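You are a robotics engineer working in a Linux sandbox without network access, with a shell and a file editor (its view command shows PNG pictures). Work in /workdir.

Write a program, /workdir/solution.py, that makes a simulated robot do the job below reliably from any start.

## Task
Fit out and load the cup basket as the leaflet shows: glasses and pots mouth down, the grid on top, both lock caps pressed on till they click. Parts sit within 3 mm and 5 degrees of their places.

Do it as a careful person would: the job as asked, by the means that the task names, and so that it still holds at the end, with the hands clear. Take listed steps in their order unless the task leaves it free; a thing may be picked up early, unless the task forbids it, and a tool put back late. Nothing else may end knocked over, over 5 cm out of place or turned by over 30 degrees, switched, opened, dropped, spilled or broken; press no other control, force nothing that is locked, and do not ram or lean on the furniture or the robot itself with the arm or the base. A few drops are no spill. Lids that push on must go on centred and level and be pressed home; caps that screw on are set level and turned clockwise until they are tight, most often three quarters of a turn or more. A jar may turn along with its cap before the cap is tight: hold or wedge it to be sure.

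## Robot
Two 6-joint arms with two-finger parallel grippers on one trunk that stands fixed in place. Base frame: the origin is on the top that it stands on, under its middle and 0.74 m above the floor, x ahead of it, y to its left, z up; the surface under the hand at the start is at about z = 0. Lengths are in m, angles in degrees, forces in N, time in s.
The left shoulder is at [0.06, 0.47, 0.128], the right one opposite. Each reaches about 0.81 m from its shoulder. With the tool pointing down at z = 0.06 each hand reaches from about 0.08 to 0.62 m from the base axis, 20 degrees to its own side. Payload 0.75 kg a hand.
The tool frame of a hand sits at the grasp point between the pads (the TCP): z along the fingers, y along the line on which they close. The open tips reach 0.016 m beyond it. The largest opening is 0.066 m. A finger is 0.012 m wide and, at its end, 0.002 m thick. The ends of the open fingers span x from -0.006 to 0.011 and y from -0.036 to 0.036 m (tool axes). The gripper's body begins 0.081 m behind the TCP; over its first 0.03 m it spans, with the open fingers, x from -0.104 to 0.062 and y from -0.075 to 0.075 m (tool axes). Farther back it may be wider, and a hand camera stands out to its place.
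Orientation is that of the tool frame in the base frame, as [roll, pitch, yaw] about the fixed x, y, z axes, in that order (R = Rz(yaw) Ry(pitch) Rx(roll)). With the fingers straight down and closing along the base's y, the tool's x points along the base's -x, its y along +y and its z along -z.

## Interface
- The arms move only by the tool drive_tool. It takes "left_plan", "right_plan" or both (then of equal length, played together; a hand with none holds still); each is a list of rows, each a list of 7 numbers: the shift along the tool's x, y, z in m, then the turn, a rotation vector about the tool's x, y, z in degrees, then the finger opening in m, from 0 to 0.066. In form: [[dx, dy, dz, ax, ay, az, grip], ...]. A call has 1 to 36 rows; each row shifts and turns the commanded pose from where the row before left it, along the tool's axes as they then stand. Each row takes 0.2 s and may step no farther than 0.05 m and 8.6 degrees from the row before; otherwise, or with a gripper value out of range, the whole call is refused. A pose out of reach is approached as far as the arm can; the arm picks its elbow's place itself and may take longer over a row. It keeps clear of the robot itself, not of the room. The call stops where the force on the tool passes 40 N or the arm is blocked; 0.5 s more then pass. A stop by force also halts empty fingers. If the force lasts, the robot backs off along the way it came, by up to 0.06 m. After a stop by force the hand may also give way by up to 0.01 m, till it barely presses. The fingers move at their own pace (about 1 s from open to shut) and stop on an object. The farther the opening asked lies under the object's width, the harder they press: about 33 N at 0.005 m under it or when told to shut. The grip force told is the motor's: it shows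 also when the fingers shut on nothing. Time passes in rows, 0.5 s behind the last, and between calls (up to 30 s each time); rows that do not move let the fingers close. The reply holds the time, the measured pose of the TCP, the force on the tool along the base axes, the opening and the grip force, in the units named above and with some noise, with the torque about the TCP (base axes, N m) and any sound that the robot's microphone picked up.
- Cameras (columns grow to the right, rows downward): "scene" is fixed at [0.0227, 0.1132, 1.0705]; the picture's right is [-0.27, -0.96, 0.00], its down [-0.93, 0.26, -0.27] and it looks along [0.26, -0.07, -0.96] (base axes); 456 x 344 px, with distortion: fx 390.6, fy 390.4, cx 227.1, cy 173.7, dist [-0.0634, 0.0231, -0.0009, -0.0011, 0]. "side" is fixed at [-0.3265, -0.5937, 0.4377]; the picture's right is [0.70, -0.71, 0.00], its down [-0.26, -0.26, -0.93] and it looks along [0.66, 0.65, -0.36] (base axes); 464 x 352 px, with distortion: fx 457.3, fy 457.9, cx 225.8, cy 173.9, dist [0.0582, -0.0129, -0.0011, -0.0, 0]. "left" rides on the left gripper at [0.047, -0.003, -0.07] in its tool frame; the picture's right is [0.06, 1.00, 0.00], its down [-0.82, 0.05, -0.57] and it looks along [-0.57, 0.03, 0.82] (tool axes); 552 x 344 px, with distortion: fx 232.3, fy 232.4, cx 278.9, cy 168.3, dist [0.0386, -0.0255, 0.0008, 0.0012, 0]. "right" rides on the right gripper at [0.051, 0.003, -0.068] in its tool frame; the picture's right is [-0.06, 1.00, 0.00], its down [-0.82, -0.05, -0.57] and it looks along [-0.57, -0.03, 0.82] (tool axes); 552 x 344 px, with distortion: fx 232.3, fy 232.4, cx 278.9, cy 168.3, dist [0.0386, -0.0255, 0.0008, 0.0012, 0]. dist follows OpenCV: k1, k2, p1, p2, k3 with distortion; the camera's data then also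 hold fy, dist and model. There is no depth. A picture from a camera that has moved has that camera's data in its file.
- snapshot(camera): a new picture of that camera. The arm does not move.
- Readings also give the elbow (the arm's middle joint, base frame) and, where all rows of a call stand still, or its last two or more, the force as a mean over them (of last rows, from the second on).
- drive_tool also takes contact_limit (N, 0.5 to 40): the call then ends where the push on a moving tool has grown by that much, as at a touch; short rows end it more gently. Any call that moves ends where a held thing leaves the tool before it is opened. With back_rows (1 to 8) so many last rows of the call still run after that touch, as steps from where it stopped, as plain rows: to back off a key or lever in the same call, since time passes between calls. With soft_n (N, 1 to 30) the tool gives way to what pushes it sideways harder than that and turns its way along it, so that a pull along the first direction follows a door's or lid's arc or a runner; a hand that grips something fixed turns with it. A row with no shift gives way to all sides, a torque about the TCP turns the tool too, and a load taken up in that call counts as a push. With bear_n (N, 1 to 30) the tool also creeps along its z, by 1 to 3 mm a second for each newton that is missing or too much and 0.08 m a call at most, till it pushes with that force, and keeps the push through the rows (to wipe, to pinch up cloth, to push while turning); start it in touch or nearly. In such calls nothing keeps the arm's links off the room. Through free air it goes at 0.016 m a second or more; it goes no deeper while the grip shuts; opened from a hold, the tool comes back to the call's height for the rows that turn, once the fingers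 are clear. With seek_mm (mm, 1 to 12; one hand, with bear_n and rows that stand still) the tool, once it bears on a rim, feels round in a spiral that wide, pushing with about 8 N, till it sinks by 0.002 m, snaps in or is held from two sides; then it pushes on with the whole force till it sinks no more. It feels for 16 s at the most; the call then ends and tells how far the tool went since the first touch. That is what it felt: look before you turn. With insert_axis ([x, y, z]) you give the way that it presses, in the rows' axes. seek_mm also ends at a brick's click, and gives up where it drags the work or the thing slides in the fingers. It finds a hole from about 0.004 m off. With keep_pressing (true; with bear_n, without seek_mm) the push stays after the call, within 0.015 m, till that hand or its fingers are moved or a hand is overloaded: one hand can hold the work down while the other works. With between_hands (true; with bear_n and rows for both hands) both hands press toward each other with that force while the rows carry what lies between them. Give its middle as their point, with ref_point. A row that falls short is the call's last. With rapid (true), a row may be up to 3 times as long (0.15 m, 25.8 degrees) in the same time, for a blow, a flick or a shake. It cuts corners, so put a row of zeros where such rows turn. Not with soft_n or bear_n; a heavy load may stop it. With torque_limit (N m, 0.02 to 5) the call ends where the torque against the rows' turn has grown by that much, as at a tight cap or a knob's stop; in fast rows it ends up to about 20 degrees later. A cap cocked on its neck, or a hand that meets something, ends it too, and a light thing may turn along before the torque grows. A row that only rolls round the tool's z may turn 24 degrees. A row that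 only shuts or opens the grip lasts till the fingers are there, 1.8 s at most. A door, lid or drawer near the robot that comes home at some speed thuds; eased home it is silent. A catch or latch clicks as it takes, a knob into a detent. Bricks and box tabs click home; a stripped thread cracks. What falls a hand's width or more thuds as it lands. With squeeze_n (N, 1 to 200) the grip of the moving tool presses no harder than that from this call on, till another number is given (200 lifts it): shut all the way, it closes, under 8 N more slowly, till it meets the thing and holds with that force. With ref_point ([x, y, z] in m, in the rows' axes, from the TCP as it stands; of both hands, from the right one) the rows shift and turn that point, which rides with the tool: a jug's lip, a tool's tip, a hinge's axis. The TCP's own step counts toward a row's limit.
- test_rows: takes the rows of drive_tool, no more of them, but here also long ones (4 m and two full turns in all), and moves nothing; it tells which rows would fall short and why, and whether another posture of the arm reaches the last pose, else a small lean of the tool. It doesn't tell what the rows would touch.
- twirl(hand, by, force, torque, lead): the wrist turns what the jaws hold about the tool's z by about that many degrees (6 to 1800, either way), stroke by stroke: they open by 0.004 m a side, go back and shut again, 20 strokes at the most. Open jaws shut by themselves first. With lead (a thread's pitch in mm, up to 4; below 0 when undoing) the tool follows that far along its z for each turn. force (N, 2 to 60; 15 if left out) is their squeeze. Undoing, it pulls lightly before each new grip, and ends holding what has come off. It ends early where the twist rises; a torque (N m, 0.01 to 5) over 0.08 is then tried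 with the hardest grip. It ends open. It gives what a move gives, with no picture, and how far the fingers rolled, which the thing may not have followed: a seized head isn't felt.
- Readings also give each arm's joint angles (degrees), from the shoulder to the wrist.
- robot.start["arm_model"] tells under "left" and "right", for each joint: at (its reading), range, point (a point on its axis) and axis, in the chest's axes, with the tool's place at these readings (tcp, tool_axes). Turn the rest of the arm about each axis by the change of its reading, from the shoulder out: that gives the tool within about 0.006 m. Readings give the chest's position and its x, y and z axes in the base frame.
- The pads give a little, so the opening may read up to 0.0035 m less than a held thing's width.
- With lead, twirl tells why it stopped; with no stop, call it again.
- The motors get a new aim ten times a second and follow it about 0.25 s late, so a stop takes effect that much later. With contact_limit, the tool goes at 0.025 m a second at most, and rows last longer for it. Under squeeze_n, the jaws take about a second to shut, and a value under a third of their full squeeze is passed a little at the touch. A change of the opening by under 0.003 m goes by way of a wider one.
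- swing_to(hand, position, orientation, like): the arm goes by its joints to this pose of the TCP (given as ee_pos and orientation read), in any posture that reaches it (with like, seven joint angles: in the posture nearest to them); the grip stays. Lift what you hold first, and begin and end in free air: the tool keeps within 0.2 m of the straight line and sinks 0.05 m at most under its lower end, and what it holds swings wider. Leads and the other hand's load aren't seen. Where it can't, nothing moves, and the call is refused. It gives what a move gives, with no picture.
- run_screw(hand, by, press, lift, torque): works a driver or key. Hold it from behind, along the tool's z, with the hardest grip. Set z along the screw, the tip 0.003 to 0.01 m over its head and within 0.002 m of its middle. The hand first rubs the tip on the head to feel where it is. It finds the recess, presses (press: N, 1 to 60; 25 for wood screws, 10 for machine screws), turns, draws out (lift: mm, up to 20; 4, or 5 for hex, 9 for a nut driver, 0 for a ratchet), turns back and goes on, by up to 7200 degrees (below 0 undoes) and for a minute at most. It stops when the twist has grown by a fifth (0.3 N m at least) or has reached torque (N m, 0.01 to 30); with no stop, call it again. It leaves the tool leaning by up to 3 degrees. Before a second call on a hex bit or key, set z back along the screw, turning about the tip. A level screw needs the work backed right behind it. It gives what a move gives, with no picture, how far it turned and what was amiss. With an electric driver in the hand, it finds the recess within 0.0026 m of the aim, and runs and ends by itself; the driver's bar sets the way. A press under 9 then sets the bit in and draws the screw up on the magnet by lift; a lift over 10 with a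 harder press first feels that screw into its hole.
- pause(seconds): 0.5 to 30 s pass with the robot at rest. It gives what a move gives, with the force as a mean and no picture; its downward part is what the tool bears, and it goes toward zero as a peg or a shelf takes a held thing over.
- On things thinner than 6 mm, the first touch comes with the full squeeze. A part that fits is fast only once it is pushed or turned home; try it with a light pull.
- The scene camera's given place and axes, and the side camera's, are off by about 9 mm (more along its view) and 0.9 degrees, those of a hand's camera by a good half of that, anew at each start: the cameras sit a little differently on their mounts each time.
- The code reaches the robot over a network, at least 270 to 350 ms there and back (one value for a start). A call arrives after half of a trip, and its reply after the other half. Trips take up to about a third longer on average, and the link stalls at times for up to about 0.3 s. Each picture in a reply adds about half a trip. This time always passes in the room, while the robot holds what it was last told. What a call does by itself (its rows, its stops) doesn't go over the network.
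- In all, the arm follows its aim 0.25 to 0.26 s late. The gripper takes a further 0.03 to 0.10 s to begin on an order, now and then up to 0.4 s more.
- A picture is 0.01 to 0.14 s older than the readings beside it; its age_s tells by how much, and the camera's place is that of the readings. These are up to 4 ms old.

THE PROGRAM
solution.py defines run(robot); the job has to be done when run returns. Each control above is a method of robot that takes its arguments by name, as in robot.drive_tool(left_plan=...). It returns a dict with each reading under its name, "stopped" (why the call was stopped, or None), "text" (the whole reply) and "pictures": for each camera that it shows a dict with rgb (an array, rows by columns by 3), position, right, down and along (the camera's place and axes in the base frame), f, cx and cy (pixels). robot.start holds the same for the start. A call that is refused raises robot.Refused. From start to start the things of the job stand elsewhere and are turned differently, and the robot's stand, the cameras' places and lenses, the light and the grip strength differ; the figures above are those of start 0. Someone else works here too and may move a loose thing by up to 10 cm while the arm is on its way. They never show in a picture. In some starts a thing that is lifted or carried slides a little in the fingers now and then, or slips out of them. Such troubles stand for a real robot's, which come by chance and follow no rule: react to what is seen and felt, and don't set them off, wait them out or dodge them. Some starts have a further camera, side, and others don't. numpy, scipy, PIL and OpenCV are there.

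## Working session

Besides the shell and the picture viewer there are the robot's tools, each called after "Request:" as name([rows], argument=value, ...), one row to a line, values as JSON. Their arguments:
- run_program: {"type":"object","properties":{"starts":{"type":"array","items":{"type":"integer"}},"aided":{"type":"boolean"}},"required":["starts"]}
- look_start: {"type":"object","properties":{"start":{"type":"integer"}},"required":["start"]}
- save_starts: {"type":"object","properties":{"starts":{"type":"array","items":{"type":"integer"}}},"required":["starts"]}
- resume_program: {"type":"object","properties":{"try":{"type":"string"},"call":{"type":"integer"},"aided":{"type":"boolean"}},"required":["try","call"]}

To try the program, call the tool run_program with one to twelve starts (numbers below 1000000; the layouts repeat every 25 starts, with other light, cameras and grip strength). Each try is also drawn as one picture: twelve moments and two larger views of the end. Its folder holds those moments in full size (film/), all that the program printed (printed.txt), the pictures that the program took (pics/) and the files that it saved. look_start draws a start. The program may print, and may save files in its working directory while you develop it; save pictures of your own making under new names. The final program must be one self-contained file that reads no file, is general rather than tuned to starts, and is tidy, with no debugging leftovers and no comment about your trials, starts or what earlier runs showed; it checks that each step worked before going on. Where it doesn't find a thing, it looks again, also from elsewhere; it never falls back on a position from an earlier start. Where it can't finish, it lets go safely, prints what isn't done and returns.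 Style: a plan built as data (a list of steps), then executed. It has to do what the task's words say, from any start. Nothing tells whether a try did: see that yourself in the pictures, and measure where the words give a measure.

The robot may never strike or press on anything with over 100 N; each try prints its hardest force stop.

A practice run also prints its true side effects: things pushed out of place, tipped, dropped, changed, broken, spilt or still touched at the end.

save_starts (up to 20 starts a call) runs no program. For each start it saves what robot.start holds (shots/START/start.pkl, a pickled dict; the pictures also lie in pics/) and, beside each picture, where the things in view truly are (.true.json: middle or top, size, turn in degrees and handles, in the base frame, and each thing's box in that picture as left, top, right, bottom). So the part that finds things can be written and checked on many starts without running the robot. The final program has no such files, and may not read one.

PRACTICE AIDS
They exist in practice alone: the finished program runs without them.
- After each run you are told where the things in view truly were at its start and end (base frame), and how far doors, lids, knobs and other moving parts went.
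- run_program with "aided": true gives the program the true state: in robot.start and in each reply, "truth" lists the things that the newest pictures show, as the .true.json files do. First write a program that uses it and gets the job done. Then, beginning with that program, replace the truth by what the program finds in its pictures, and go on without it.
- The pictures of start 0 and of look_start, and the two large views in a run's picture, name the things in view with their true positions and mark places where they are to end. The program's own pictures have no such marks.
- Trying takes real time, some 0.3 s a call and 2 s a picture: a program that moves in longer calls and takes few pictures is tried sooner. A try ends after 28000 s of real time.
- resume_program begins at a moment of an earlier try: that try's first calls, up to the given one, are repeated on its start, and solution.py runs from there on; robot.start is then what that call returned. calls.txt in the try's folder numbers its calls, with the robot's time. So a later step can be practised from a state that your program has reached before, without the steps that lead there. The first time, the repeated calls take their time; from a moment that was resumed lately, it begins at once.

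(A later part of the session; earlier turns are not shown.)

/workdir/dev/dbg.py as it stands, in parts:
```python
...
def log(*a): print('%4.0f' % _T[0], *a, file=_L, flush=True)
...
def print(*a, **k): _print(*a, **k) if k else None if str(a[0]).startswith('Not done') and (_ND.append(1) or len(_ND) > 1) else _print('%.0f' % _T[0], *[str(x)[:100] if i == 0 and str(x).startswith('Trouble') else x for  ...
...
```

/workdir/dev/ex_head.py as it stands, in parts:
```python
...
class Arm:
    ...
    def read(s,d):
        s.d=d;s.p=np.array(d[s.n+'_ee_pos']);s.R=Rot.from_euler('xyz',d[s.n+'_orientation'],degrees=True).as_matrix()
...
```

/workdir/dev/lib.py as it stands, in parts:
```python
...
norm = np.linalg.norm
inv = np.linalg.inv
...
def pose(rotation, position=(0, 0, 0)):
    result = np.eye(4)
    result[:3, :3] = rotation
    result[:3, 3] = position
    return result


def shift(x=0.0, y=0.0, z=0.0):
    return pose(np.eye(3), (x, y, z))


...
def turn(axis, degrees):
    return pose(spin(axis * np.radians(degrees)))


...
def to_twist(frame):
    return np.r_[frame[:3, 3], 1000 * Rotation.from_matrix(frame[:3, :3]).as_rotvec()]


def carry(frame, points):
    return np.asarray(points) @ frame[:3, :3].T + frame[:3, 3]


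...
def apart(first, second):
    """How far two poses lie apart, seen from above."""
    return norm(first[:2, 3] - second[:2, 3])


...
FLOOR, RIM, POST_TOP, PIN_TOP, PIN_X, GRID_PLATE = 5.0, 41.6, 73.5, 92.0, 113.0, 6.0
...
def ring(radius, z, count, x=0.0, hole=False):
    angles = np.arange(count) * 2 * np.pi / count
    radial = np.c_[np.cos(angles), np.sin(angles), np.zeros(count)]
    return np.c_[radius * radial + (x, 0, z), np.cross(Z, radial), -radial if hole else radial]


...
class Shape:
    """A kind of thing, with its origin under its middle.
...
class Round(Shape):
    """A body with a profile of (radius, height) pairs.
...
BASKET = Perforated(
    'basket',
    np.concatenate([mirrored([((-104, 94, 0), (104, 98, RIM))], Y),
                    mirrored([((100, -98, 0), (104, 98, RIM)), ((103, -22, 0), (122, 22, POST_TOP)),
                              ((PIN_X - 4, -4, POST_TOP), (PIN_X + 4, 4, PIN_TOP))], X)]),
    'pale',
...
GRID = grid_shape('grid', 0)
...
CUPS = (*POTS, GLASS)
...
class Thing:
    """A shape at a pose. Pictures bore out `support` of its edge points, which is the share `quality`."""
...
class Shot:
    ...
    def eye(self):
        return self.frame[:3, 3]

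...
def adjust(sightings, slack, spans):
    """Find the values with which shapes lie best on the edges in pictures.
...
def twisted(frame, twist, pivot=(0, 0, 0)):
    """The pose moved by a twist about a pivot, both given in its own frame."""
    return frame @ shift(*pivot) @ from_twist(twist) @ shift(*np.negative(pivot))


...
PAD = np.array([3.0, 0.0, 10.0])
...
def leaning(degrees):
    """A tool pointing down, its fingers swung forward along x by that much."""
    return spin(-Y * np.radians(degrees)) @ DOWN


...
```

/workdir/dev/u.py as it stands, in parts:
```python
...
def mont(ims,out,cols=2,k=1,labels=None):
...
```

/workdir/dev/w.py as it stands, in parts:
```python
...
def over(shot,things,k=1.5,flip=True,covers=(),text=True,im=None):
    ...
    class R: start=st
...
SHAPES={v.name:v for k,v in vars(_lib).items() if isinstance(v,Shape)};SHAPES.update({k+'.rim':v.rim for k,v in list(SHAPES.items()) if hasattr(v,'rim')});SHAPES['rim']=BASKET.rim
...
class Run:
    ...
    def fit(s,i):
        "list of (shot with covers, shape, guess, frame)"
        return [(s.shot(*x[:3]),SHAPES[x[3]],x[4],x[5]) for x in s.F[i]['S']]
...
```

View /workdir/v/a.png

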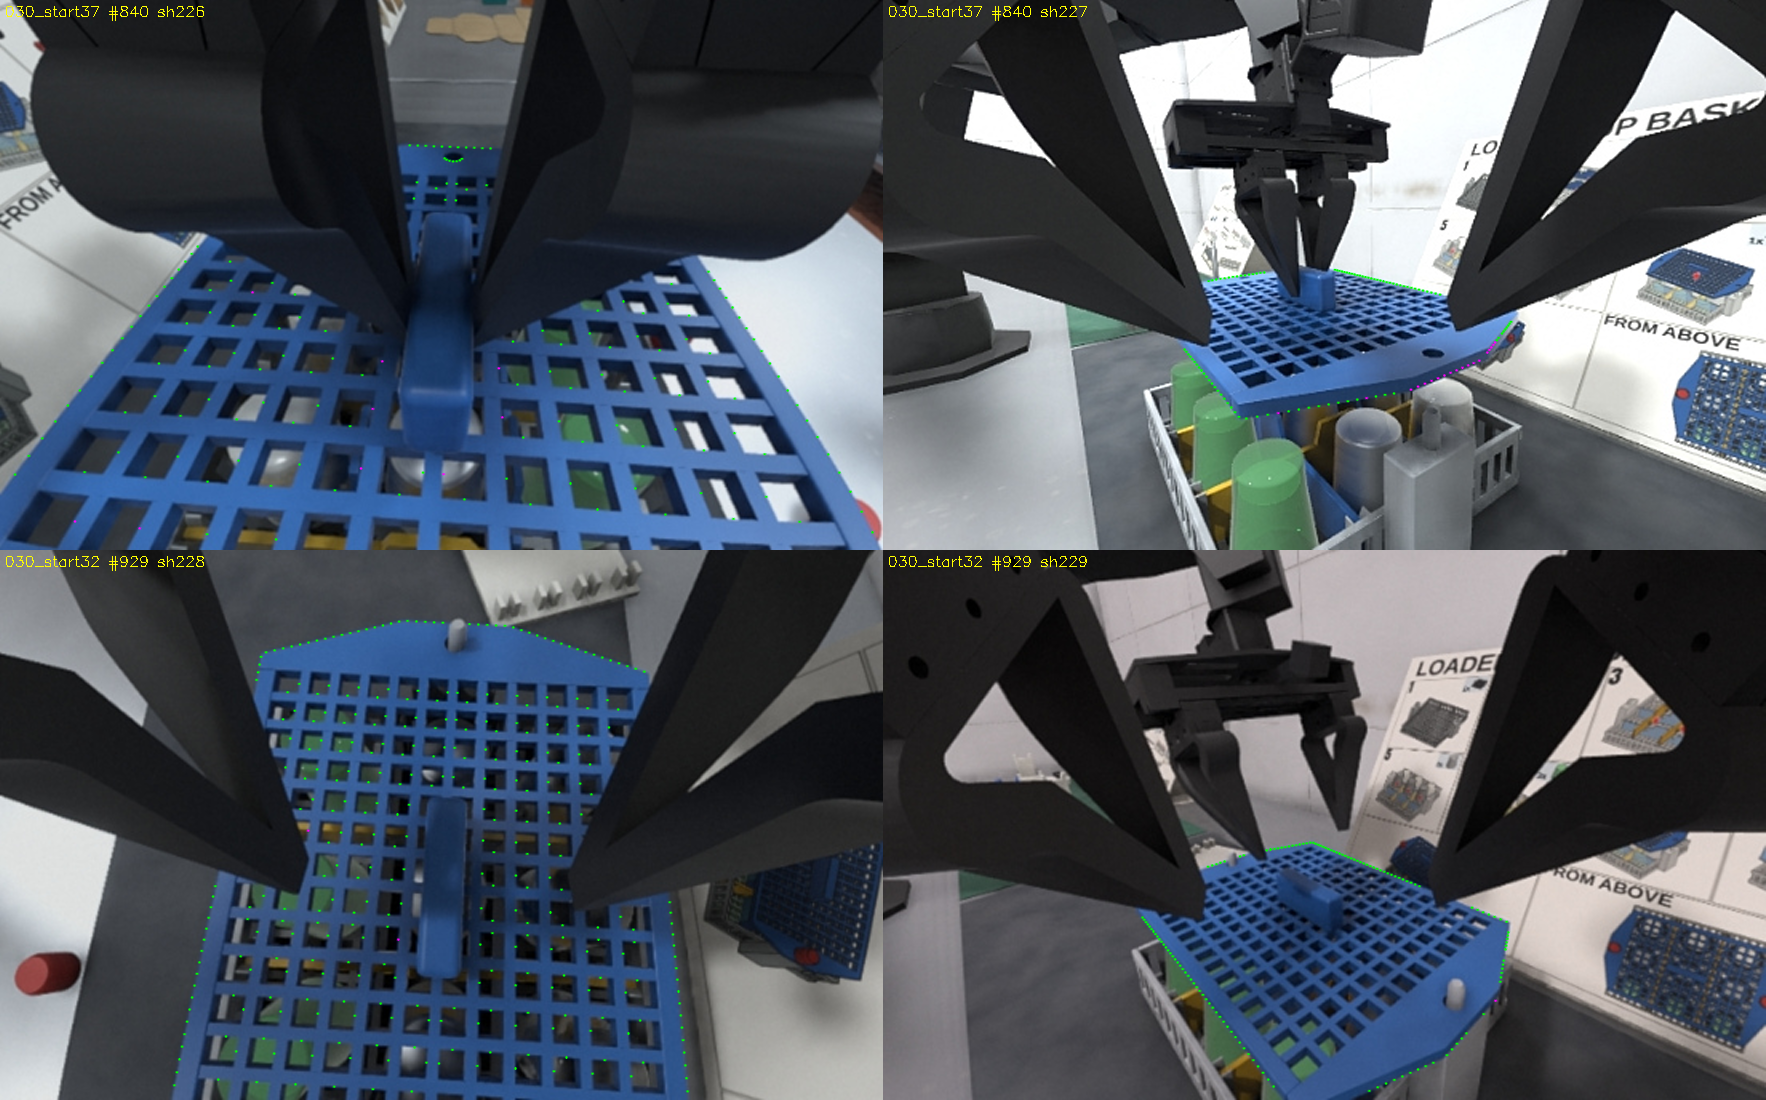

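```bash
cd /workdir && cat > dev/g1.py <<'E'
from w import *
for d in sorted(glob.glob('runs/02[3-9]_*')+glob.glob('runs/030_*')):
    try: R=Run(d[5:])
    except Exception: continue
    idx=[i for i,f in enumerate(R.F) if len(f['S'])>1 and f['S'][1][3]=='grid' and f['S'][0][3]=='basket']
    if not idx: continue
    a=[i for i,f in enumerate(R.F[:idx[0]]) if f['who']=='check'][-1]
    B=R.F[a]['S'][0][5];arm=R.SH[R.F[a]['S'][0][0]]['arm']
    print(d[5:],'audit',arm,'grid by',R.SH[R.F[idx[0]]['S'][0][0]]['arm'])
    ch=[i for i in idx if R.F[i]['who']=='check']
    for i in idx[1:4:2]+ch[1:2]:
        f=R.F[i];S=f['S']
        print('   #%d %-12s'%(i,f['who']),'guess',to_twist(inv(B)@S[0][4]).round(1),'basket',to_twist(inv(B)@S[0][5]).round(1),'grid',to_twist(inv(B@shift(z=POST_TOP))@S[1][5]).round(1), S[0][6],len(S))
E
./py dev/g1.py
```

```text
023_start0 audit left grid by left
   #315 measure_load guess [-0.  -0.   0.2  3.1 -4.3 -0. ] basket [  0.    0.3   0.5   7.4 -14.3  -4.9] grid [  -0.7    0.2   32.8    4.9 -163.     7.5] 0 3
   #324 measure_load guess [  0.    0.3   0.5   7.4 -14.3  -4.9] basket [  1.3   1.1  -0.8   2.6 -11.   -4. ] grid [ -1.9  -0.6  22.6   3.9 -13.5  -6.3] 0 3
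   #367 check        guess [ 1.   0.9  0.6 11.  -8.9 -8.6] basket [ 0.7  0.7  0.1  9.6 -8.8 -3.7] grid [ 0.4  0.8  0.5  0.9 -8.5 -3.7] 0 3
023_start1 audit left grid by left
   #296 measure_load guess [ 0.   0.  -0.1  2.2 -1.3 -0. ] basket [  1.1   0.2  -0.5   5.3 -10.5  -0.9] grid [-2.4 -0.8 39.3  2.1  5.5  8.1] 0 3
   #305 measure_load guess [  1.1   0.2  -0.5   5.2 -10.4  -0.9] basket [  1.4   1.5  -0.2  12.8 -10.   -1. ] grid [-1.9 -0.1 18.7  2.7 -4.9  7.4] 0 3
   #332 check        guess [ 1.   0.5  0.3 10.7 -7.9 -0.5] basket [ 0.9  0.7 -0.1 10.9 -9.5 -1. ] grid [ 0.9 -0.1  0.2  2.8 -8.9  0.8] 0 3
023_start11 audit left grid by left
   #293 measure_load guess [ 0.   0.  -0.1  3.9 -4.1 -0. ] basket [  1.2   0.7   0.4   7.1 -11.    0.9] grid [-0.7  0.1 40.5  3.3  3.3  3.2] 0 3
   #318 measure_load guess [  1.2   0.7   0.4   7.1 -11.    0.9] basket [ 0.8  1.  -0.2  7.6 -7.9  0.6] grid [-0.2  0.1 21.5  3.  -9.2 -2.4] 0 3
   #368 check        guess [  0.7   0.8  -0.3   6.8 -10.4   0. ] basket [  1.2   0.8  -0.1   7.4 -10.8  -0.1] grid [ 0.3  1.4  0.3  3.5 -9.9  1.2] 0 3
023_start13 audit left grid by left
   #302 measure_load guess [-0.  -0.  -0.3 -0.7  0.  -0. ] basket [ 0.9  0.8 -0.2  0.1 -1.4 -2.1] grid [  2.1   1.   38.7  18.2 -64.4  -5.1] 0 3
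   #311 measure_load guess [ 0.9  0.8 -0.2  0.1 -1.4 -2.1] basket [ 1.2  0.9 -1.5 -0.5 -3.4 -1.1] grid [ 0.3  0.8 22.7 -0.3 -0.8 -1.8] 0 3
   #329 check        guess [ 0.5  0.2 -0.7 -3.7 -1.3 -1. ] basket [-0.1  0.3 -0.7 -1.3  0.6  1.7] grid [ 0.8  0.  -0.2  3.2 -0.6 -2. ] 0 3
023_start2 audit left grid by left
   #302 measure_load guess [ 0.   0.  -0.6  3.2 -6.9 -0. ] basket [ 0.3  1.3 -0.   8.9 -8.4  1.1] grid [-1.1 -0.7 36.1  4.9 -8.   3. ] 0 3
   #311 measure_load guess [ 0.3  1.3 -0.   8.9 -8.4  1.1] basket [ 0.3  0.9 -0.6  9.8 -9.  -0.4] grid [-0.6  0.6 20.6 11.3 -7.9 -0.4] 0 3
   #345 check        guess [  0.5   1.3  -0.1  13.1 -10.3  -0.5] basket [ 0.   0.8 -0.3 10.3 -8.6 -3.5] grid [ 0.1  0.6  0.3  1.9 -7.6 -1.9] 0 3
023_start7 audit left grid by left
   #404 measure_load guess [  0.   -0.   -0.4  -4.4 -10.7   0. ] basket [ 0.7 -0.4  0.1 -0.1 -9.1 -3.5] grid [-3.1  0.5 39.8 -2.5 -7.6  6.8] 0 3
   #429 measure_load guess [ 0.7 -0.4  0.1 -0.1 -9.1 -3.5] basket [  0.8   0.2  -0.4   4.1 -10.   -2.5] grid [ -0.    0.1  22.8   1.8 -10.4  -5.2] 0 3
   #479 check        guess [  0.9   0.1  -0.8   3.1 -10.7  -3.4] basket [ 0.7  0.2 -0.1  3.8 -9.4 -1.2] grid [ 0.5  0.5  0.5  2.3 -7.  -3. ] 0 3
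024_start10 audit right grid by left
   #787 measure_load guess [-0.   0.  -0.6  4.9  0.6  0. ] basket [-0.6  2.  -0.3  7.6 -1.9  0.9] grid [ -0.3  -1.3  33.9   3.1 -54.1  10. ] 0 3
   #796 measure_load guess [-0.6  2.  -0.3  7.6 -1.9  0.9] basket [ 0.4  1.8 -0.   8.1 -2.5 -4.7] grid [-0.6  0.9 20.9  5.8  1.9 -0.9] 0 3
   #814 check        guess [-0.6  1.5 -0.7  8.3  1.3 -3.2] basket [ 1.2  1.1  0.8  7.9 -7.3 -4.2] grid [-0.9  1.4  0.   4.9 -0.9  0.2] 0 3
024_start12 audit right grid by left
   #635 measure_load guess [-0.  -0.  -0.9 -3.9  6.2 -0. ] basket [ 1.6 -0.6 -0.7  5.1  5.9  5.8] grid [-0.  -0.5 39.5 -2.5 12.2  0.4] 0 3
   #644 measure_load guess [ 1.6 -0.6 -0.7  5.1  5.9  5.8] basket [ 1.3 -0.2 -1.1  7.7  7.8  7.9] grid [ 2.4 -1.4 20.5  4.7  6.   5.1] 0 3
   #678 check        guess [ 1.7 -0.2 -0.4  9.2  5.9  7.5] basket [ 1.5 -0.4 -0.4  9.1  6.8  6.9] grid [ 2.6 -0.7 -0.3  1.6  5.3  5.7] 0 3
024_start14 audit right grid by left
   #680 measure_load guess [-0.   0.  -0.1  4.   3.2 -0.3] basket [ 0.9  0.8  0.3  7.3 -0.9 -4.3] grid [-1.2 -0.7 39.4 10.1  4.3 -1.5] 0 3
   #689 measure_load guess [ 0.9  0.8  0.2  7.2 -1.  -4.4] basket [ 0.6  0.8  0.2  7.3 -1.6 -4.9] grid [ 1.  -0.3 22.7  6.6  1.  -1.2] 0 3
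   #707 check        guess [ 0.5  0.5  0.2  6.7 -1.2 -2.3] basket [ 0.5  0.3 -0.4  5.8 -2.4 -4.1] grid [ 0.9  0.2 -0.2  2.9 -0.5 -0.9] 0 3
024_start15 audit right grid by left
   #656 measure_load guess [-0.   0.  -0.1  7.3  4.2 -0. ] basket [ 0.3  2.1  0.2  6.5 -1.2 -7.5] grid [   3.8   -0.7   36.    -0.3 -147.4   23.6] 0 3
   #665 measure_load guess [ 0.3  2.1  0.2  6.5 -1.2 -7.5] basket [  0.5   2.   -0.3   5.9  -2.  -15.4] grid [ -3.5  -0.7  21.5   6.1   3.1 -10.6] 0 3
   #742 check        guess [  1.3   1.8   1.7  15.6  -4.3 -16.9] basket [  1.    1.9   1.2  14.4  -3.4 -18.3] grid [  0.9   1.2   0.3   9.9   3.3 -16.1] 0 3
024_start3 audit right grid by left
   #705 measure_load guess [-0.  -0.  -0.3 -0.2 -6.4  0.1] basket [  1.    3.3  -0.4   4.5 -10.9  -9.2] grid [-0.8  0.5 40.2  2.8 -3.4  0.2] 0 3
   #714 measure_load guess [  1.    3.3  -0.4   4.5 -10.9  -9.3] basket [  1.4   2.9  -0.9   0.6 -13.9 -12.8] grid [ -0.3   2.2  22.4   6.1 -10.2  -9.8] 0 3
   #741 check        guess [  1.2   2.8  -0.4   4.1 -12.8 -14.9] basket [  0.4   2.   -0.1   7.3  -9.8 -15.9] grid [  1.1   1.5  -0.4   6.9 -10.6 -17.7] 0 3
024_start4 audit right grid by left
   #657 measure_load guess [-0.   0.  -0.2  4.5  3.7  0. ] basket [ 4.3  0.6  0.9  9.8 -0.5 -5.2] grid [   1.5   -0.7   34.9    8.6 -174.9   -3.4] 0 3
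   #666 measure_load guess [ 4.3  0.6  0.9  9.8 -0.5 -5.2] basket [ 3.2  1.1  0.  14.5 -3.4 -9.6] grid [ 4.1 -0.4 22.4  8.6 -4.7 -3. ] 0 3
   #693 check        guess [  3.1   0.9   0.7  15.5  -3.2 -10. ] basket [ 2.8  1.6  0.7 18.4  0.4 -6.2] grid [ 3.3 -0.2  0.7 11.7  3.1 -7.7] 0 3
024_start5 audit right grid by left
   #759 measure_load guess [ -0.   -0.   -0.6 -12.6   6.2   0.2] basket [ 2.1 -0.  -0.4 -9.2  1.1  0.9] grid [   1.5    1.7   35.   -11.1 -170.2    4.9] 0 3
   #784 measure_load guess [ 2.1 -0.  -0.4 -9.2  1.1  0.9] basket [ 2.2  1.1 -0.9 -3.8  1.4  2.4] grid [  1.8   0.3  20.  -12.7   4.2   1.5] 0 3
   #852 check        guess [ 1.9  1.4 -1.   0.5  5.1  4.2] basket [ 2.1  1.  -0.3 -2.8  5.9  4.9] grid [ 2.   1.   0.  -7.6  6.3  2.4] 0 3
024_start6 audit right grid by left
   #907 measure_load guess [ 0.  -0.  -0.9 -4.2  8.7 -0.4] basket [ -1.9  -2.5  -2.3  -2.5 -10.1  -6.7] grid [   3.7    1.3   39.8   -3.1 -223.9   21.7] 0 3
   #916 measure_load guess [ -1.9  -2.5  -2.3  -2.5 -10.1  -6.7] basket [ -5.4   0.7  -1.6  -4.4 -18.    4.8] grid [ -3.6  -2.5  19.5  -7.6 -14.9  -2.3] 0 3
   #1120 check        guess [ 5.4 -0.3 -0.8 -9.3  9.6 16.5] basket [  5.7  -0.5  -1.  -11.6   6.3  15.9] grid [  6.1   0.3  -0.6 -14.6  11.1  17.7] 0 3
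024_start9 audit right grid by left
   #742 measure_load guess [ 0.1  0.  -0.9  0.4  1.2 -0.3] basket [ 0.6  1.4 -1.7  8.7  1.1 -2.6] grid [ 0.4 -0.2 39.9  7.4 -1.5 -0.8] 0 3
   #751 measure_load guess [ 0.6  1.4 -1.7  8.7  1.1 -2.6] basket [ 1.7  1.9 -0.3 11.8 -1.  -5.1] grid [ 0.4  0.8 19.4  8.8  0.2 -1.8] 0 3
   #794 check        guess [ 1.1  1.7 -1.1 11.3  0.  -4.7] basket [-9.2  1.7  0.3 26.5  9.5 -3.3] grid [ 1.5  0.7 -0.7  3.   0.3 -6.5] 0 3
025_start6 audit left grid by left
   #604 measure_load guess [-0.6  0.3  0.6 -5.8  4.1 -0.8] basket [ 0.2  0.4 -0.1  1.7 -3.1 -1.7] grid [  -0.2    2.7   41.6    2.8 -210.5   28. ] 0 3
   #625 measure_load guess [-0.4  0.2  0.8 -4.7  5.6  0.2] basket [ 1.5 -0.9  0.9 -1.8 -1.1 -3.4] grid [-5.7 -3.7 23.1 -1.3 -3.5 -2.7] 0 3
   #942 check        guess [ 0.2  0.1  0.6 -0.2  1.7 -2.7] basket [ 2.  -1.   1.1 -6.7  4.7 -5.1] grid [  1.8   0.4   1.  -12.4   3.7  -2.5] 0 3
027_start31 audit left grid by left
   #748 measure_load guess [ 0.2 -0.8  0.3 -7.7  1.7 -0.1] basket [ 1.  -0.4  0.4 -3.1 -4.3 -0. ] grid [   1.5   -0.7   42.1    5.3 -203.7   24.2] 0 3
   #753 measure_load guess [ 0.4 -0.9  0.4 -8.6  1.4  0.1] basket [ 2.  -1.5  1.2 -6.6 -5.6 -2. ] grid [-5.9 -4.5 22.5 -4.9 -4.7  3.3] 0 3
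   #892 check        guess [  1.7  -1.4   0.8 -12.   -2.2  -2.8] basket [  3.   -2.    1.9  -9.2 -10.1  -4.3] grid [ 0.9 -0.3  1.1 -8.7 -5.6 -4.2] 0 3
030_start27 audit left grid by left
   #1199 measure_load guess [ 0.9 -0.   1.2  2.3  8.   0.7] basket [ 2.2 -0.5  2.   3.4 -0.5  0.6] grid [ -2.2   0.3  33.1 -10.9  16.4   6.7] 0 3
   #1204 measure_load guess [0.8 0.  1.3 3.6 9.7 0.8] basket [ 1.7 -0.4  1.2  4.1  0.9  0.3] grid [ 1.9 -0.3 25.3  2.7 -1.6 -4. ] 0 3
   #1219 check        guess [ 1.  -0.1  1.2  2.7  9.5  2.2] basket [ 1.9 -0.4  1.9  2.9  3.9  1. ] grid [ 1.1  1.3  0.6 -4.2 -4.4  3.1] 0 3
030_start29 audit left grid by left
   #598 measure_load guess [-0.3  0.2  0.3 -9.4  1.9  1.4] basket [ 0.7 -0.9 -0.7  6.9 -3.2  1.9] grid [   0.7    1.9   40.1   10.2 -193.4    8.2] 0 3
   #603 measure_load guess [  0.2  -0.1   0.7 -10.4   0.1   1. ] basket [ 1.8 -2.5  0.7  5.3 -4.9 -1.1] grid [ 0.1 -1.3 21.   8.3 -1.   2.3] 0 3
   #618 check        guess [ 0.9 -0.   1.9 -5.1 -2.4 -1. ] basket [ 2.5 -1.7  1.9 10.  -7.8 -4.4] grid [ 1.4 -1.7  0.7  4.2 -3.7 -2.9] 0 3
030_start31 audit left grid by left
   #762 measure_load guess [-0.2 -0.6  0.3 -7.3  3.   0.2] basket [ 0.8 -0.4  0.4 -2.2 -2.7  2. ] grid [   1.9    0.3   43.7    1.4 -213.1   21.7] 0 3
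   #767 measure_load guess [ 0.3 -1.   0.7 -8.5  1.2 -0.1] basket [ 2.1 -1.5  1.6 -6.1 -5.7 -2.9] grid [-4.9 -3.7 23.5 -1.2 -3.2 -1.7] 0 3
   #842 check        guess [  1.4  -1.7   1.  -15.6  -3.3  -2.7] basket [  3.   -2.5   1.9 -13.2 -11.   -4.5] grid [  0.2  -0.5   1.4 -10.3  -6.   -3.8] 0 3
030_start32 audit left grid by left
   #804 measure_load guess [-0.3  0.3 -0.1 -2.5  1.8 -1.8] basket [ 0.3 -2.4 -0.  -4.5  9.7 -4.8] grid [    1.1     1.2    42.6    11.2    -3.7 -3137.8] 0 3
   #825 measure_load guess [-0.6  0.1 -0.8 -8.3  2.5 -1.2] basket [  0.1  -2.9  -0.5 -11.7   8.8  -3.7] grid [   2.2   -1.9   22.1    7.8    9.1 3136.7] 0 3
   #930 check        guess [ 5.1  0.2  3.5 14.4 27.8  7.4] basket [ 5.4 -3.   3.6 12.3 36.8  3.5] grid [ -0.3  -2.6  -0.1 -13.7   8.5  -5.6] 0 3
030_start37 audit left grid by left
   #840 measure_load guess [ 0.1 -0.8  0.3 -0.8  3.6  1.6] basket [ 4.9 -2.4  1.5 -2.3 -1.3 -3. ] grid [-0.3  0.2 41.4 -2.8  6.9  1.1] 0 3
   #845 measure_load guess [-0.1 -0.8  0.3 -0.6  5.3  1.9] basket [ 4.1 -2.2  1.7 -1.8 -1.   0.8] grid [ 5.6 -1.4 25.1  1.1 -2.9 -0.9] 0 3
```

```bash
cd /workdir && cat > dev/g2.py <<'E'
from w import *
for d in sorted(glob.glob('runs/02[5-9]_*')+glob.glob('runs/030_*')):
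    try: R=Run(d[5:])
    except Exception: continue
    idx=[i for i,f in enumerate(R.F) if len(f['S'])>1 and f['S'][1][3]=='grid' and f['S'][0][3]=='basket']
    if not idx: continue
    a=[i for i,f in enumerate(R.F[:idx[0]]) if f['who']=='check'][-1]
    B=R.F[a]['S'][0][5]@shift(z=80)
    print(d[5:])
    for i,f in enumerate(R.F[:a]):
        if f['who']=='check' and R.F[i-1]['who']!='check' and 'div' not in f['S'][1][3]:
            j=[j for j in range(i) if R.F[j]['who']=='measure_load'][-1]
            m=R.SH[f['S'][0][0]]
            if m['arm']=='left' and i<a-20: print('   ',f['S'][1][3][:5],np.degrees(m['joints']).round(),'low',to_twist(inv(B)@R.F[j]['S'][0][5]@shift(z=80)).round(1),R.F[j]['S'][0][6],'check',to_twist(inv(B)@f['S'][0][5]@shift(z=80)).round(1),f['S'][0][6])
E
./py dev/g2.py
```

```text
025_start6
    cream [-59.  75.  78.   3.  65.  -1.] low [-0.9 -0.1  1.1 -4.5  0.6 -0.1] 78 check [ 0.   0.   0.3 -4.9 -0.4 -0.3] 560
    cream [-59.  75.  78.   3.  65.  -1.] low [-0.9 -0.1  1.1 -4.5  0.6 -0.1] 78 check [-0.1  0.1  0.7 -4.4 -0.6 -0.3] 573
027_start31
030_start27
    cream [-56.  67.  70.  -2.  62.   4.] low [ 7.   3.2  0.5 -0.6 -0.9 45.1] 62 check [ 5.6  3.4  0.2 -1.9 -0.1 44.5] 182
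    cream [-56.  51.  47.  -2.  77.   4.] low [ 7.   3.2  0.5 -0.6 -0.9 45.1] 62 check [ 7.9 -1.   0.5 -1.8 -1.   4.8] 206
    cream [-56.  53.  50.  -2.  76.   3.] low [ 7.   3.2  0.5 -0.6 -0.9 45.1] 62 check [ 0.1  0.1  0.4 -3.3  0.5  1.2] 207
030_start29
    cream [-29.  45.  60. -35.  86. 113.] low [ 1.7 -0.6  0.4 -7.7 -0.6  0.6] 142 check [ 1.7 -0.3  0.7 -6.2  3.8 -1. ] 236
030_start31
    sauce [-60.  40.  43.   3.  83. -24.] low [  0.7  -0.4   1.3 -10.2  -1.1   0.8] 150 check [  0.5  -0.5   1.1 -10.   -0.3   0.6] 274
    sauce [-63.  42.  50.   2.  60.   3.] low [  1.5   0.5   1.9 -11.7   7.7  -0.7] 82 check [ 0.9  0.3  1.3 -8.   2.5  2.2] 95
030_start32
    sauce [-55.  74.  77.   4.  61.   4.] low [-1.1  0.5 -0.5 -6.9 -1.7 -4.3] 135 check [-0.5  0.6 -0.4 -5.2 -0.   0.7] 446
030_start37
```

```bash
cd /workdir && t=$(grep "STEP grid" runs/030_start31/log.txt | head -1 | awk '{print $1}'); ./lg 030_start31 $((t+6)) $((t+170)) 150 | grep -v "fit#\|presence" | head -50
```

```text
1164   CHECK cream pot [ 0.3  0.4  0.2  2.5 -4.7 -1. ] True
1164   CHECK cream pot [-0.6 -1.   0.1 -2.8 -1.6 -0. ] True
1164   CHECK cream pot [ 0.1  0.   0.1 -9.5 -6.1 -0.1] True
1164   CHECK sauce pot [  0.7  -0.4   0.5 -19.1   7.8   1.2] True
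1164   CHECK sauce pot [  0.8  -1.1   0.7 -20.3   2.1  -0.8] True
1164   CHECK sauce pot [ -1.1   0.5   0.6 -15.7  -8.9  -0.4] True
1164   CHECK shot glass [  0.4   0.4   1.3   3.7 -17.2  -0. ] True
1164   CHECK shot glass [-0.6  1.8  0.6 10.   8.1  0.1] True
1164   CHECK shot glass [-0.9  0.3  1.7 -1.6  5.4  0.4] True
1164    go left [280.  435.4 228. ] [-10. 104. 104.   0.  91. -10.]
1170    go right [206.3 -80.3 173.8] [ 83.  83. 105. -45.  45.  73.]
1172   pick left grid [130.  287.8   2.4   1.2   0.9] lean 0 at [ 0.  0. 17.] cost 6.5
1172    go left [130.3 312.3 149.6] [-68. 112. 124.   1.  78. -69.]
1178    settle left [ 0.3 -0.7 -2.8  6.4 -3.1 -4.7] F [ 0.2 -0.4  2. ]
1180    settle left [ 0.4  0.5 -1.5  2.  -1.7 -2.9] F [-1.6 -0.2  0.2]
1186    settle left [-0.  -0.5 -0.1  1.3  1.2  2. ] F [ 0.9 -1.5 -0.4]
1188    grip left 0 13.5 F [ 0.1 -1.5  2. ]
1189    go left [340.   20.2 145.2] [-59.  40.  36.   1.  93.  37.]
1199    settle left [ 5.4 -4.1  0.9 -2.  -0.4  3.3] F [-3.8  9.5 -3.3]
1199   miss [-6.5 -2.8 22.   4.9  2.5  1.2] F [-3.8  9.5 -3.3] pad [ 0.6 -0.  17.9] w 13.5
1203    settle left [ 5.6 -4.2  1.6  0.7 -2.2  0.8] F [ 4.7 -7.8  0.7]
1203   miss [-5.8 -3.6 22.4 -0.3 -2.9 -1.3] F [ 4.7 -7.8  0.7] pad [ 0.6 -0.  17.9] w 13.5
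1206    settle left [ 5.5 -4.1  2.6  1.2 -1.3  2.7] F [  5.3 -11.4   0.8]
1206   miss [-6.2 -3.8 20.9  0.2 -0.1 -1.8] F [  5.3 -11.4   0.8] pad [ 0.7 -0.  17.9] w 13.5
1211    settle left [ 6.3 -4.2  0.3 -2.1 -2.7  0.8] F [  6.7 -12.4   0.7]
1211   miss [-6.5 -3.6 22.9 -0.9  1.6  0.5] F [  6.7 -12.4   0.7] pad [ 0.6 -0.  17.9] w 13.5
1215   miss [-3.6 -0.5 16.1 10.9  5.6  1.9] F [-3.4  5.9  6.4] pad [ 0.7 -0.  17.9] w 13.5
1222    settle left [ 4.7 -3.6  0.5 -1.9 -0.4 -1.2] F [-4.7  8.7 -3.4]
1222   miss [-4.2 -3.7 24.5  3.6 -5.3 -1.7] F [-4.7  8.7 -3.4] pad [ 0.6 -0.  17.9] w 13.5
1225    settle left [ 5.1 -4.   0.8  1.9  1.1  4.1] F [-4.6  8.8 -3.5]
1225   miss [-5.3 -3.6 23.1 -0.8  0.8 -3.2] F [-4.6  8.8 -3.5] pad [ 0.6 -0.  17.9] w 13.5
1231    settle left [ 5.  -3.5  1.4 -1.5  0.1 -0.8] F [ 2.3 -6.7 -0.9]
1231   miss [-5.2 -3.2 23.1  3.7 -1.1 -0.1] F [ 2.3 -6.7 -0.9] pad [ 0.6 -0.  17.9] w 13.5
1237    settle left [ 6.  -3.9  1.6  2.2  0.3  0.2] F [-3.4  9.4 -3.6]
1237   miss [-6.1 -3.3 22.7 -1.7  1.6  1.3] F [-3.4  9.4 -3.6] pad [ 0.6 -0.  17.9] w 13.5
1240   miss [-4.  -0.2 16.5  8.3  2.5  7.2] F [ 1.9 -4.9 13.3] pad [ 0.7 -0.  17.9] w 13.5
1243    settle left [ 5.1 -3.2 -1.2 -4.4 -4.8 -1.7] F [  5.2 -12.    0.4]
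1243   miss [-4.6 -2.8 25.5  3.9 -4.6  1.8] F [  5.2 -12.    0.4] pad [ 0.7 -0.  17.9] w 13.5
1250    settle left [ 4.9 -3.1 -1.1 -0.5 -1.1 -2.6] F [ 2.6 -7.1  0.5]
1250   miss [-3.9 -3.  25.5  5.6 -4.2  0.9] F [ 2.6 -7.1  0.5] pad [ 0.7 -0.  17.9] w 13.5
1256    settle left [ 4.5 -3.7  1.  -2.4  0.1  0.1] F [  6. -11.   0.]
1256   miss [-4.8 -3.6 23.5  4.6 -1.5 -1.2] F [  6. -11.   0.] pad [ 0.7 -0.  17.9] w 13.5
1267    settle left [ 5.8 -2.6 -1.9 -0.8 -4.7 -3.7] F [-4.9 10.1 -3.3]
1267   miss [-5.3 -1.8 25.3  0.9 -2.9  4.8] F [-4.9 10.1 -3.3] pad [ 0.7 -0.  17.9] w 13.5
1271   miss [-2.   0.6 12.1 30.9 11.2  7.3] F [-2.6  4.4 -1.2] pad [ 0.7 -0.  17.9] w 13.5
1276    grip left 21.5 21.5 F [-1.1  0.6  0.9]
1280    grip left 66.0 66.0 F [  5.7 -10.2   1.2]
1280   CHECK grid [-2.1  1.  -0.5  2.9  4.9  0.7] True
1280 STEP lock cap (-113.0, 0, 79.5, 0) cpu 95
1280    go left [280.  435.4 228. ] [-10. 104. 104.   0.  91. -10.]
```

```bash
cd /workdir && cat > dev/g3.py <<'E'
from w import *
for d in sorted(glob.glob('runs/02[3-9]_*')+glob.glob('runs/030_*')):
    try: R=Run(d[5:])
    except Exception: continue
    idx=[i for i,f in enumerate(R.F) if len(f['S'])>1 and f['S'][1][3]=='grid' and f['S'][0][3]=='basket']
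    if not idx: continue
    L=open(d+'/log.txt').read();lean=re.findall(r'pick left grid .*lean (\S+)',L)[-1]
    out=[]
    for i in idx[1:4:2]:
        S=R.F[i]['S'];m=R.SH[S[1][0]];tool=S[1][1]@inv(m['mount']);G=inv(tool)@S[1][5]
        out.append(G)
    G=out[0]
    best=min(((norm(to_twist(G@turn(Z,t)@g)[3:]),l,G@turn(Z,t)@g) for t in (0,180) for l in (float(lean),) for g in [shift(0,0,17)@pose(leaning(l))@shift(*-PAD)]),key=lambda o:o[0])
    D=best[2];A=(np.eye(3)-D[:3,:3])[np.ix_([0,2],[0,2])];piv=np.linalg.solve(A,D[[0,2],3]) if best[0]>40 else 0
    com=carry(G,(0,0,5.5));g=inv(tool)[:3,2]
    print(d[5:],'lean',lean,'rot %.0f'%to_twist(D)[4],'pivot',piv,'later',to_twist(out[1]@inv(out[0]))[4].round(),'com',com[[0,2]])
E
./py dev/g3.py
```

```text
023_start0 lean 0 rot -165 pivot [-45.2   10.81] later 0.0 com [ 0.59 29.26]
023_start1 lean 10 rot -1 pivot 0 later 0.0 com [ 5.35 21.75]
023_start11 lean 10 rot 3 pivot 0 later -0.0 com [ 4.95 20.9 ]
023_start13 lean 0 rot -63 pivot [-11.97   8.02] later -1.0 com [ 2.12 22.42]
023_start2 lean 10 rot -2 pivot 0 later 0.0 com [ 5.81 25.69]
023_start7 lean 10 rot 0 pivot 0 later -0.0 com [ 4.32 21.8 ]
024_start10 lean 20 rot -61 pivot [-88.78  62.78] later 0.0 com [ 9.31 26.72]
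024_start12 lean 10 rot -0 pivot 0 later 1.0 com [ 4.96 22.67]
024_start14 lean 10 rot -6 pivot 0 later 0.0 com [ 4.28 22.12]
024_start15 lean 0 rot -155 pivot [-53.92  22.74] later 1.0 com [ 2.5  30.29]
024_start3 lean 0 rot 3 pivot 0 later -1.0 com [ 3.55 21.43]
024_start4 lean 0 rot -183 pivot [-31.82  17.68] later -1.0 com [ 1.72 27.78]
024_start5 lean 0 rot -181 pivot [-27.52  19.17] later -0.0 com [ 2.08 26.97]
024_start6 lean 0 rot -233 pivot [-2.61 11.68] later -0.0 com [ 0.58 22.53]
024_start9 lean 0 rot -5 pivot 0 later -0.0 com [ 2.81 21.28]
025_start6 lean 0 rot -214 pivot [-1.8  12.75] later 1.0 com [ 1.03 22.32]
027_start31 lean 0 rot -205 pivot [-2.75 10.73] later 2.0 com [ 0.68 22.45]
030_start27 lean 35 rot 1 pivot 0 later -0.0 com [ 9.45 18.13]
030_start29 lean 0 rot -196 pivot [-6.67 17.35] later 1.0 com [ 2.01 23.31]
030_start31 lean 0 rot -216 pivot [-1.81 12.47] later 1.0 com [ 0.96 22.32]
030_start32 lean 20 rot -692 pivot [ 2.68 11.26] later -0.0 com [-0.14 21.32]
030_start37 lean 10 rot 1 pivot 0 later 1.0 com [ 5.22 21.63]
```

```bash
cd /workdir && cat > dev/g4.py <<'E'
from w import *
PIN=Round('pin','grey',((4,0),(4,15.5),(2.5,18.5)),0,None)
def data():
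  for d in sorted(glob.glob('runs/02[4-9]_*')+glob.glob('runs/030_*')):
    try: R=Run(d[5:])
    except Exception: continue
    idx=[i for i,f in enumerate(R.F) if len(f['S'])>1 and f['S'][1][3]=='grid' and f['S'][0][3]=='basket']
    if not idx: continue
    a=[i for i,f in enumerate(R.F[:idx[0]]) if f['who']=='check']
    cont={}
    for i in a:
        S=R.F[i]['S'];T=inv(S[0][5])@S[1][5];cont[S[1][3],round(T[0,3]/32),round(T[1,3]/32)]=Thing(SHAPES[S[1][3]],T)
    ch=[i for i in idx if R.F[i]['who']=='check']
    yield d,R,R.F[a[-1]]['S'][0][5],list(cont.values()),idx[3:4]+ch[1:2]
if __name__=='__main__':
  ims=[]
  for d,R,B,cont,idx in data():
    for i in idx:
        F=R.fit(i)
        if len(F)<3: continue
        near,far=F[1][0],F[2][0];G=F[1][3]
        if (inv(B)@G)[0,0]<0: G=G@turn(Z,180)
        near.covers=[];far.covers=[t for t in far.covers if t.shape.name=='hand'];far.frame=R.SH[far.n]['frame']
        things=[Thing(BASKET,shift())]+[t for t in cont if t.shape in CUPS]+[Thing(PIN,shift(x,0,POST_TOP)) for x in (-PIN_X,PIN_X)]
        allc=[Thing(t.shape,B@t.frame) for t in [Thing(BASKET,shift())]+cont]+[Thing(GRID,G)]
        t0=time.time();out=''
        for sel in (things[:1],things[:-2],things):
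            sg=[(far,t.shape,(lambda v,t=t:twisted(B,v,(0,0,60))@t.frame),[c for c in allc if not(c.shape is t.shape and apart(c.frame,B@t.frame)<1) and not (t.shape is PIN and c.shape is BASKET)]) for t in sel]
            v,fo,vi=adjust(sg,(2,2,1.5,6,6,8),(5,4,3,2,1.5));Bf=twisted(B,v,(0,0,60))
            g=fit([far],GRID.rim,Bf@inv(B)@G,(3,3,.5,3,3,8),[],spans=(5,4,3,2,1.5))
            out+=' | %s'%to_twist(inv(Bf@shift(z=POST_TOP))@g.frame).round(1)
        print(d[5:],R.F[i]['who'][:5],'near',to_twist(inv(B@shift(z=POST_TOP))@G).round(1)[[0,1,2,5]],out,fo[0],fo[1:-2].sum(),fo[-2:].sum(),g.support)
E
./py dev/g4.py
```

```text
024_start10 measu near [-0.6  0.9 20.9 -0.9]  | [-1.9  1.5 20.4  2.5  2.8  0.7] | [-1.8  1.5 20.9 -0.3  0.8 -2.6] | [-1.7  1.5 20.8  0.7  6.  -0.5] 97 52 23 115
024_start10 check near [-0.9  1.4  0.   0.2]  | [-2.4  2.3 -1.3  2.2  3.6  2. ] | [-1.9  2.   0.2 -0.9 10.3  3.1] | [-2.3  2.1 -0.6 -2.1  3.5  1.9] 78 14 72 160
024_start12 measu near [ 2.4 -1.4 20.5  5.1]  | [-3.8  1.2 20.1  6.9  2.2 -1.1] | [-3.8  1.  20.2  7.   4.6 -1.3] | [-0.6  0.  21.   8.6 10.9 -4. ] 89 54 44 116
024_start12 check near [ 2.6 -0.7 -0.3  5.7]  | [-1.9  1.5 -1.2  0.4  3.3  1.1] | [-1.9  1.5 -1.  -0.4  4.   1.4] | [-2.   1.4 -1.3 -0.5  4.2  3. ] 89 16 73 178
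024_start14 measu near [ 1.  -0.3 22.7 -1.2]  | [-1.1  1.1 21.8  3.6  3.9  2.2] | [-1.2  1.  21.9  3.2  5.5  2.8] | [-1.2  0.9 21.7  4.5  7.2  2.8] 103 71 36 129
024_start14 check near [ 0.9  0.2 -0.2 -0.9]  | [-0.7  1.6 -0.6  0.2  2.6  2.5] | [-0.6  1.4 -0.2 -2.   3.8  3.7] | [-0.8  1.5 -0.5 -1.6  3.8  3.8] 90 21 80 180
024_start15 measu near [ -3.5  -0.7  21.5 -10.6]  | [-4.9  0.7 21.2  5.8  4.5  2.7] | [-4.9  1.4 21.1  1.9  2.6 -0.3] | [-4.8  2.  20.6 -1.1  3.2 -2.6] 90 88 36 101
024_start15 check near [  0.9   1.2   0.3 -16.1]  | [-0.   1.8 -0.5  5.9  3.9 -2.6] | [ 0.2  1.9  0.1  6.  -0.2 -6.1] | [-0.1  2.1 -0.4  4.7  7.1 -2.6] 77 24 57 153
024_start3 measu near [-0.3  2.2 22.4 -9.8]  | [ 1.2  2.6 22.2  6.3 -0.3  1.9] | [ 1.2  2.6 22.   5.7  1.   3.1] | [ 1.1  2.8 21.5  3.4 -1.   2.7] 106 81 35 105
024_start3 check near [  1.1   1.5  -0.4 -17.7]  | [ 2.6  2.4 -1.9  0.6 -7.9 -7.1] | [ 2.1  2.1 -0.7 -1.8 -7.6 -4.1] | [ 1.7  1.9 -0.2  1.6 -6.5  0.6] 76 24 85 148
024_start4 measu near [ 4.1 -0.4 22.4 -3. ]  | [ 0.5  3.3 21.9  6.8 -2.7  2.3] | [ 0.3  3.8 21.2  2.7 -4.7  0.3] | [ 0.5  4.  21.   1.6 -3.9 -0.4] 95 116 13 98
024_start4 check near [ 3.3 -0.2  0.7 -7.7]  | [-0.   1.5 -0.3  0.7  1.4 -4.7] | [ 0.2  1.8  0.4  1.7 -0.1 -5.3] | [-0.3  1.7 -0.3 -0.2  2.3 -2.4] 86 20 56 146
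024_start5 measu near [ 1.8  0.3 20.   1.5]  | [-2.5  0.5 20.1 -9.3  4.5 -1.3] | [ -2.3   0.5  20.5 -11.4   6.4  -0.3] | [ -2.4   0.3  19.9 -10.1  12.1   1.4] 97 55 34 115
024_start5 check near [2.  1.  0.  2.4]  | [-1.8  1.1 -0.5 -4.7  2.6 -2.8] | [-1.6  1.   0.  -6.9  3.  -2.9] | [-1.9  1.1 -0.5 -7.5  5.7 -0.3] 88 20 82 164
024_start6 measu near [-3.6 -2.5 19.5 -2.3]  | [ -9.   -2.3  20.2  -6.9 -13.3 -19.1] | [-10.3  -2.3  20.3  -7.6  -9.2 -14. ] | [ -9.9  -2.6  20.5  -7.3  -6.6 -12.4] 97 62 53 98
024_start6 check near [ 6.1  0.3 -0.6 17.7]  | [  3.2  -0.2   0.5 -10.7   9.    7.6] | [  3.2  -0.2   0.5 -10.7   9.    7.6] | [  3.1  -0.2   0.5 -10.4   9.1   7.5] 77 0 52 113
024_start9 measu near [ 0.4  0.8 19.4 -1.8]  | [-2.5  1.8 18.7  3.7 -0.6 -0.9] | [-2.4  1.9 18.9  2.6 -0.2  0. ] | [-2.6  1.8 18.5  3.9  2.8  1.3] 98 48 31 115
024_start9 check near [ 1.5  0.7 -0.7 -6.5]  | [-1.9  2.  -1.6 -1.1  1.5 -2.2] | [-1.3  1.8 -0.8 -3.2  0.1 -2.4] | [-1.4  2.1 -1.5 -6.3  0.1 -0.6] 81 18 88 173
025_start6 measu near [-5.7 -3.7 23.1 -2.7]  | [-7.1 -3.1 22.4 -1.5 -2.2  1.8] | [-7.1 -3.  22.8 -3.2 -0.8  1. ] | [-7.1 -3.2 22.5 -3.1  0.5  2.6] 87 67 50 99
025_start6 check near [ 1.8  0.4  1.  -2.5]  | [-0.5  0.9  0.  -7.2 -1.6  1.9] | [-0.4  0.9  0.  -7.7 -1.9  1.8] | [ 0.1  0.7  0.5 -5.9  2.8  0.4] 79 0 63 135
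027_start31 measu near [-5.9 -4.5 22.5  3.3]  | [-7.1 -4.1 21.6 -3.5  0.   6.1] | [-7.  -4.  22.1 -5.9 -1.2  7.6] | [-7.3 -3.6 21.3 -8.6  0.7  6.9] 106 81 33 121
027_start31 check near [ 0.9 -0.3  1.1 -4.2]  | [ -1.    0.6  -0.7 -10.    0.   -2.2] | [ -0.3  -0.    0.8 -10.2  -2.7  -2.6] | [ -0.6   0.5  -0.4 -15.8   0.   -1.2] 77 23 93 175
030_start27 measu near [ 1.9 -0.3 25.3 -4. ]  | [ 0.2  0.2 24.5 -0.6  0.7 -3.3] | [ 0.3  0.4 24.6 -1.8  1.4 -3.3] | [ 0.5  0.6 25.1 -3.5  1.4 -2.7] 88 28 12 118
030_start27 check near [1.1 1.3 0.6 3.1]  | [-0.5  1.7 -0.7 -6.1 -2.4  3.1] | [-0.5  1.7 -0.8 -5.5 -3.   2.8] | [-0.   1.6 -0.6 -3.8  0.3  3.7] 70 14 59 153
030_start29 measu near [ 0.1 -1.3 21.   2.3]  | [-1.3  1.8 20.4  1.3  4.   4. ] | [-1.   1.9 21.  -0.4  4.9  4.9] | [-1.2  2.  20.6 -1.1  9.5  6.1] 102 52 13 127
030_start29 check near [ 1.4 -1.7  0.7 -2.9]  | [-0.1  0.5 -0.7 -7.1  1.9  0.1] | [ 1.   0.1  1.1 -9.5  2.  -1.5] | [ -0.1   0.6  -0.6 -13.9   1.1  -0.7] 86 21 80 171
030_start31 measu near [-4.9 -3.7 23.5 -1.7]  | [-6.3 -3.2 22.2 -0.5  1.8  1.8] | [-6.1 -3.3 22.8  0.3  0.4  2.9] | [-6.5 -2.8 22.  -2.9  2.9  2.6] 101 70 32 117
030_start31 check near [ 0.2 -0.5  1.4 -3.8]  | [ -1.6   0.5  -0.5 -10.9  -0.4  -2.1] | [ -1.   -0.    0.5 -12.4  -4.7  -4.8] | [ -1.3   0.3  -0.2 -14.8  -0.2  -1.1] 79 21 94 174
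030_start32 measu near [ 2.2 -1.9 22.1 -4.8]  | [ 1.1  0.2 22.3 -2.  -0.9  0.6] | [ 1.1  0.6 22.7 -6.5  1.1 -1.9] | [ 1.1  0.6 22.8 -6.2  1.8 -1.9] 57 47 0 106
030_start32 check near [-0.3 -2.6 -0.1 -5.6]  | [ -1.6   0.5  -1.1 -13.8   2.   -0.3] | [ -1.8   0.5  -1.  -14.6   0.7  -0.4] | [ -1.9   0.8  -2.2 -19.7  -0.4   5.2] 48 11 81 136
030_start37 measu near [ 5.6 -1.4 25.1 -0.9]  | [ 1.8  0.5 23.8  1.2  0.  -0.6] | [ 1.8  0.5 24.   0.5  2.4  0.9] | [ 1.6  0.4 23.7  1.7  2.3 -0.1] 108 63 33 118
```

```bash
cd /workdir && cat > dev/g5.py <<'E'
from g4 import *
ims=[]
for d,R,B,cont,idx in data():
    if d[5:] not in sys.argv[1:]: continue
    for i in idx:
        F=R.fit(i);near,far=F[1][0],F[2][0];G=F[1][3]
        if (inv(B)@G)[0,0]<0: G=G@turn(Z,180)
        far.covers=[t for t in far.covers if t.shape.name=='hand'];far.frame=R.SH[far.n]['frame']
        allc=[Thing(t.shape,B@t.frame) for t in cont]+[Thing(GRID,G)]
        b=fit([far],BASKET,B,(2,2,1.5,6,6,8),allc,(5,4,3,2,1.5),(0,0,60))
        g=fit([far],GRID.rim,b.frame@inv(B)@G,(3,3,.5,3,3,8),[],spans=(5,4,3,2,1.5))
        k=4;im=over(far,[b],k,flip=False,covers=allc,text=False)
        H=Shape('h',[((0,0,0),(4,4,4))],'blue',np.vstack([ring(4.6,6,16,x,True) for x in (PIN_X,-PIN_X)]))
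        im=over(far,[g,Thing(H,g.frame)]+[Thing(PIN,b.frame@shift(x,0,POST_TOP)) for x in (-PIN_X,PIN_X)],k,text=False,im=im)
        ims.append(im[-230*k:-10*k,145*k:385*k])
mont(ims,'v/a.png',2)
E
./py dev/g5.py 024_start12 024_start9
```

```text
(no output)
```

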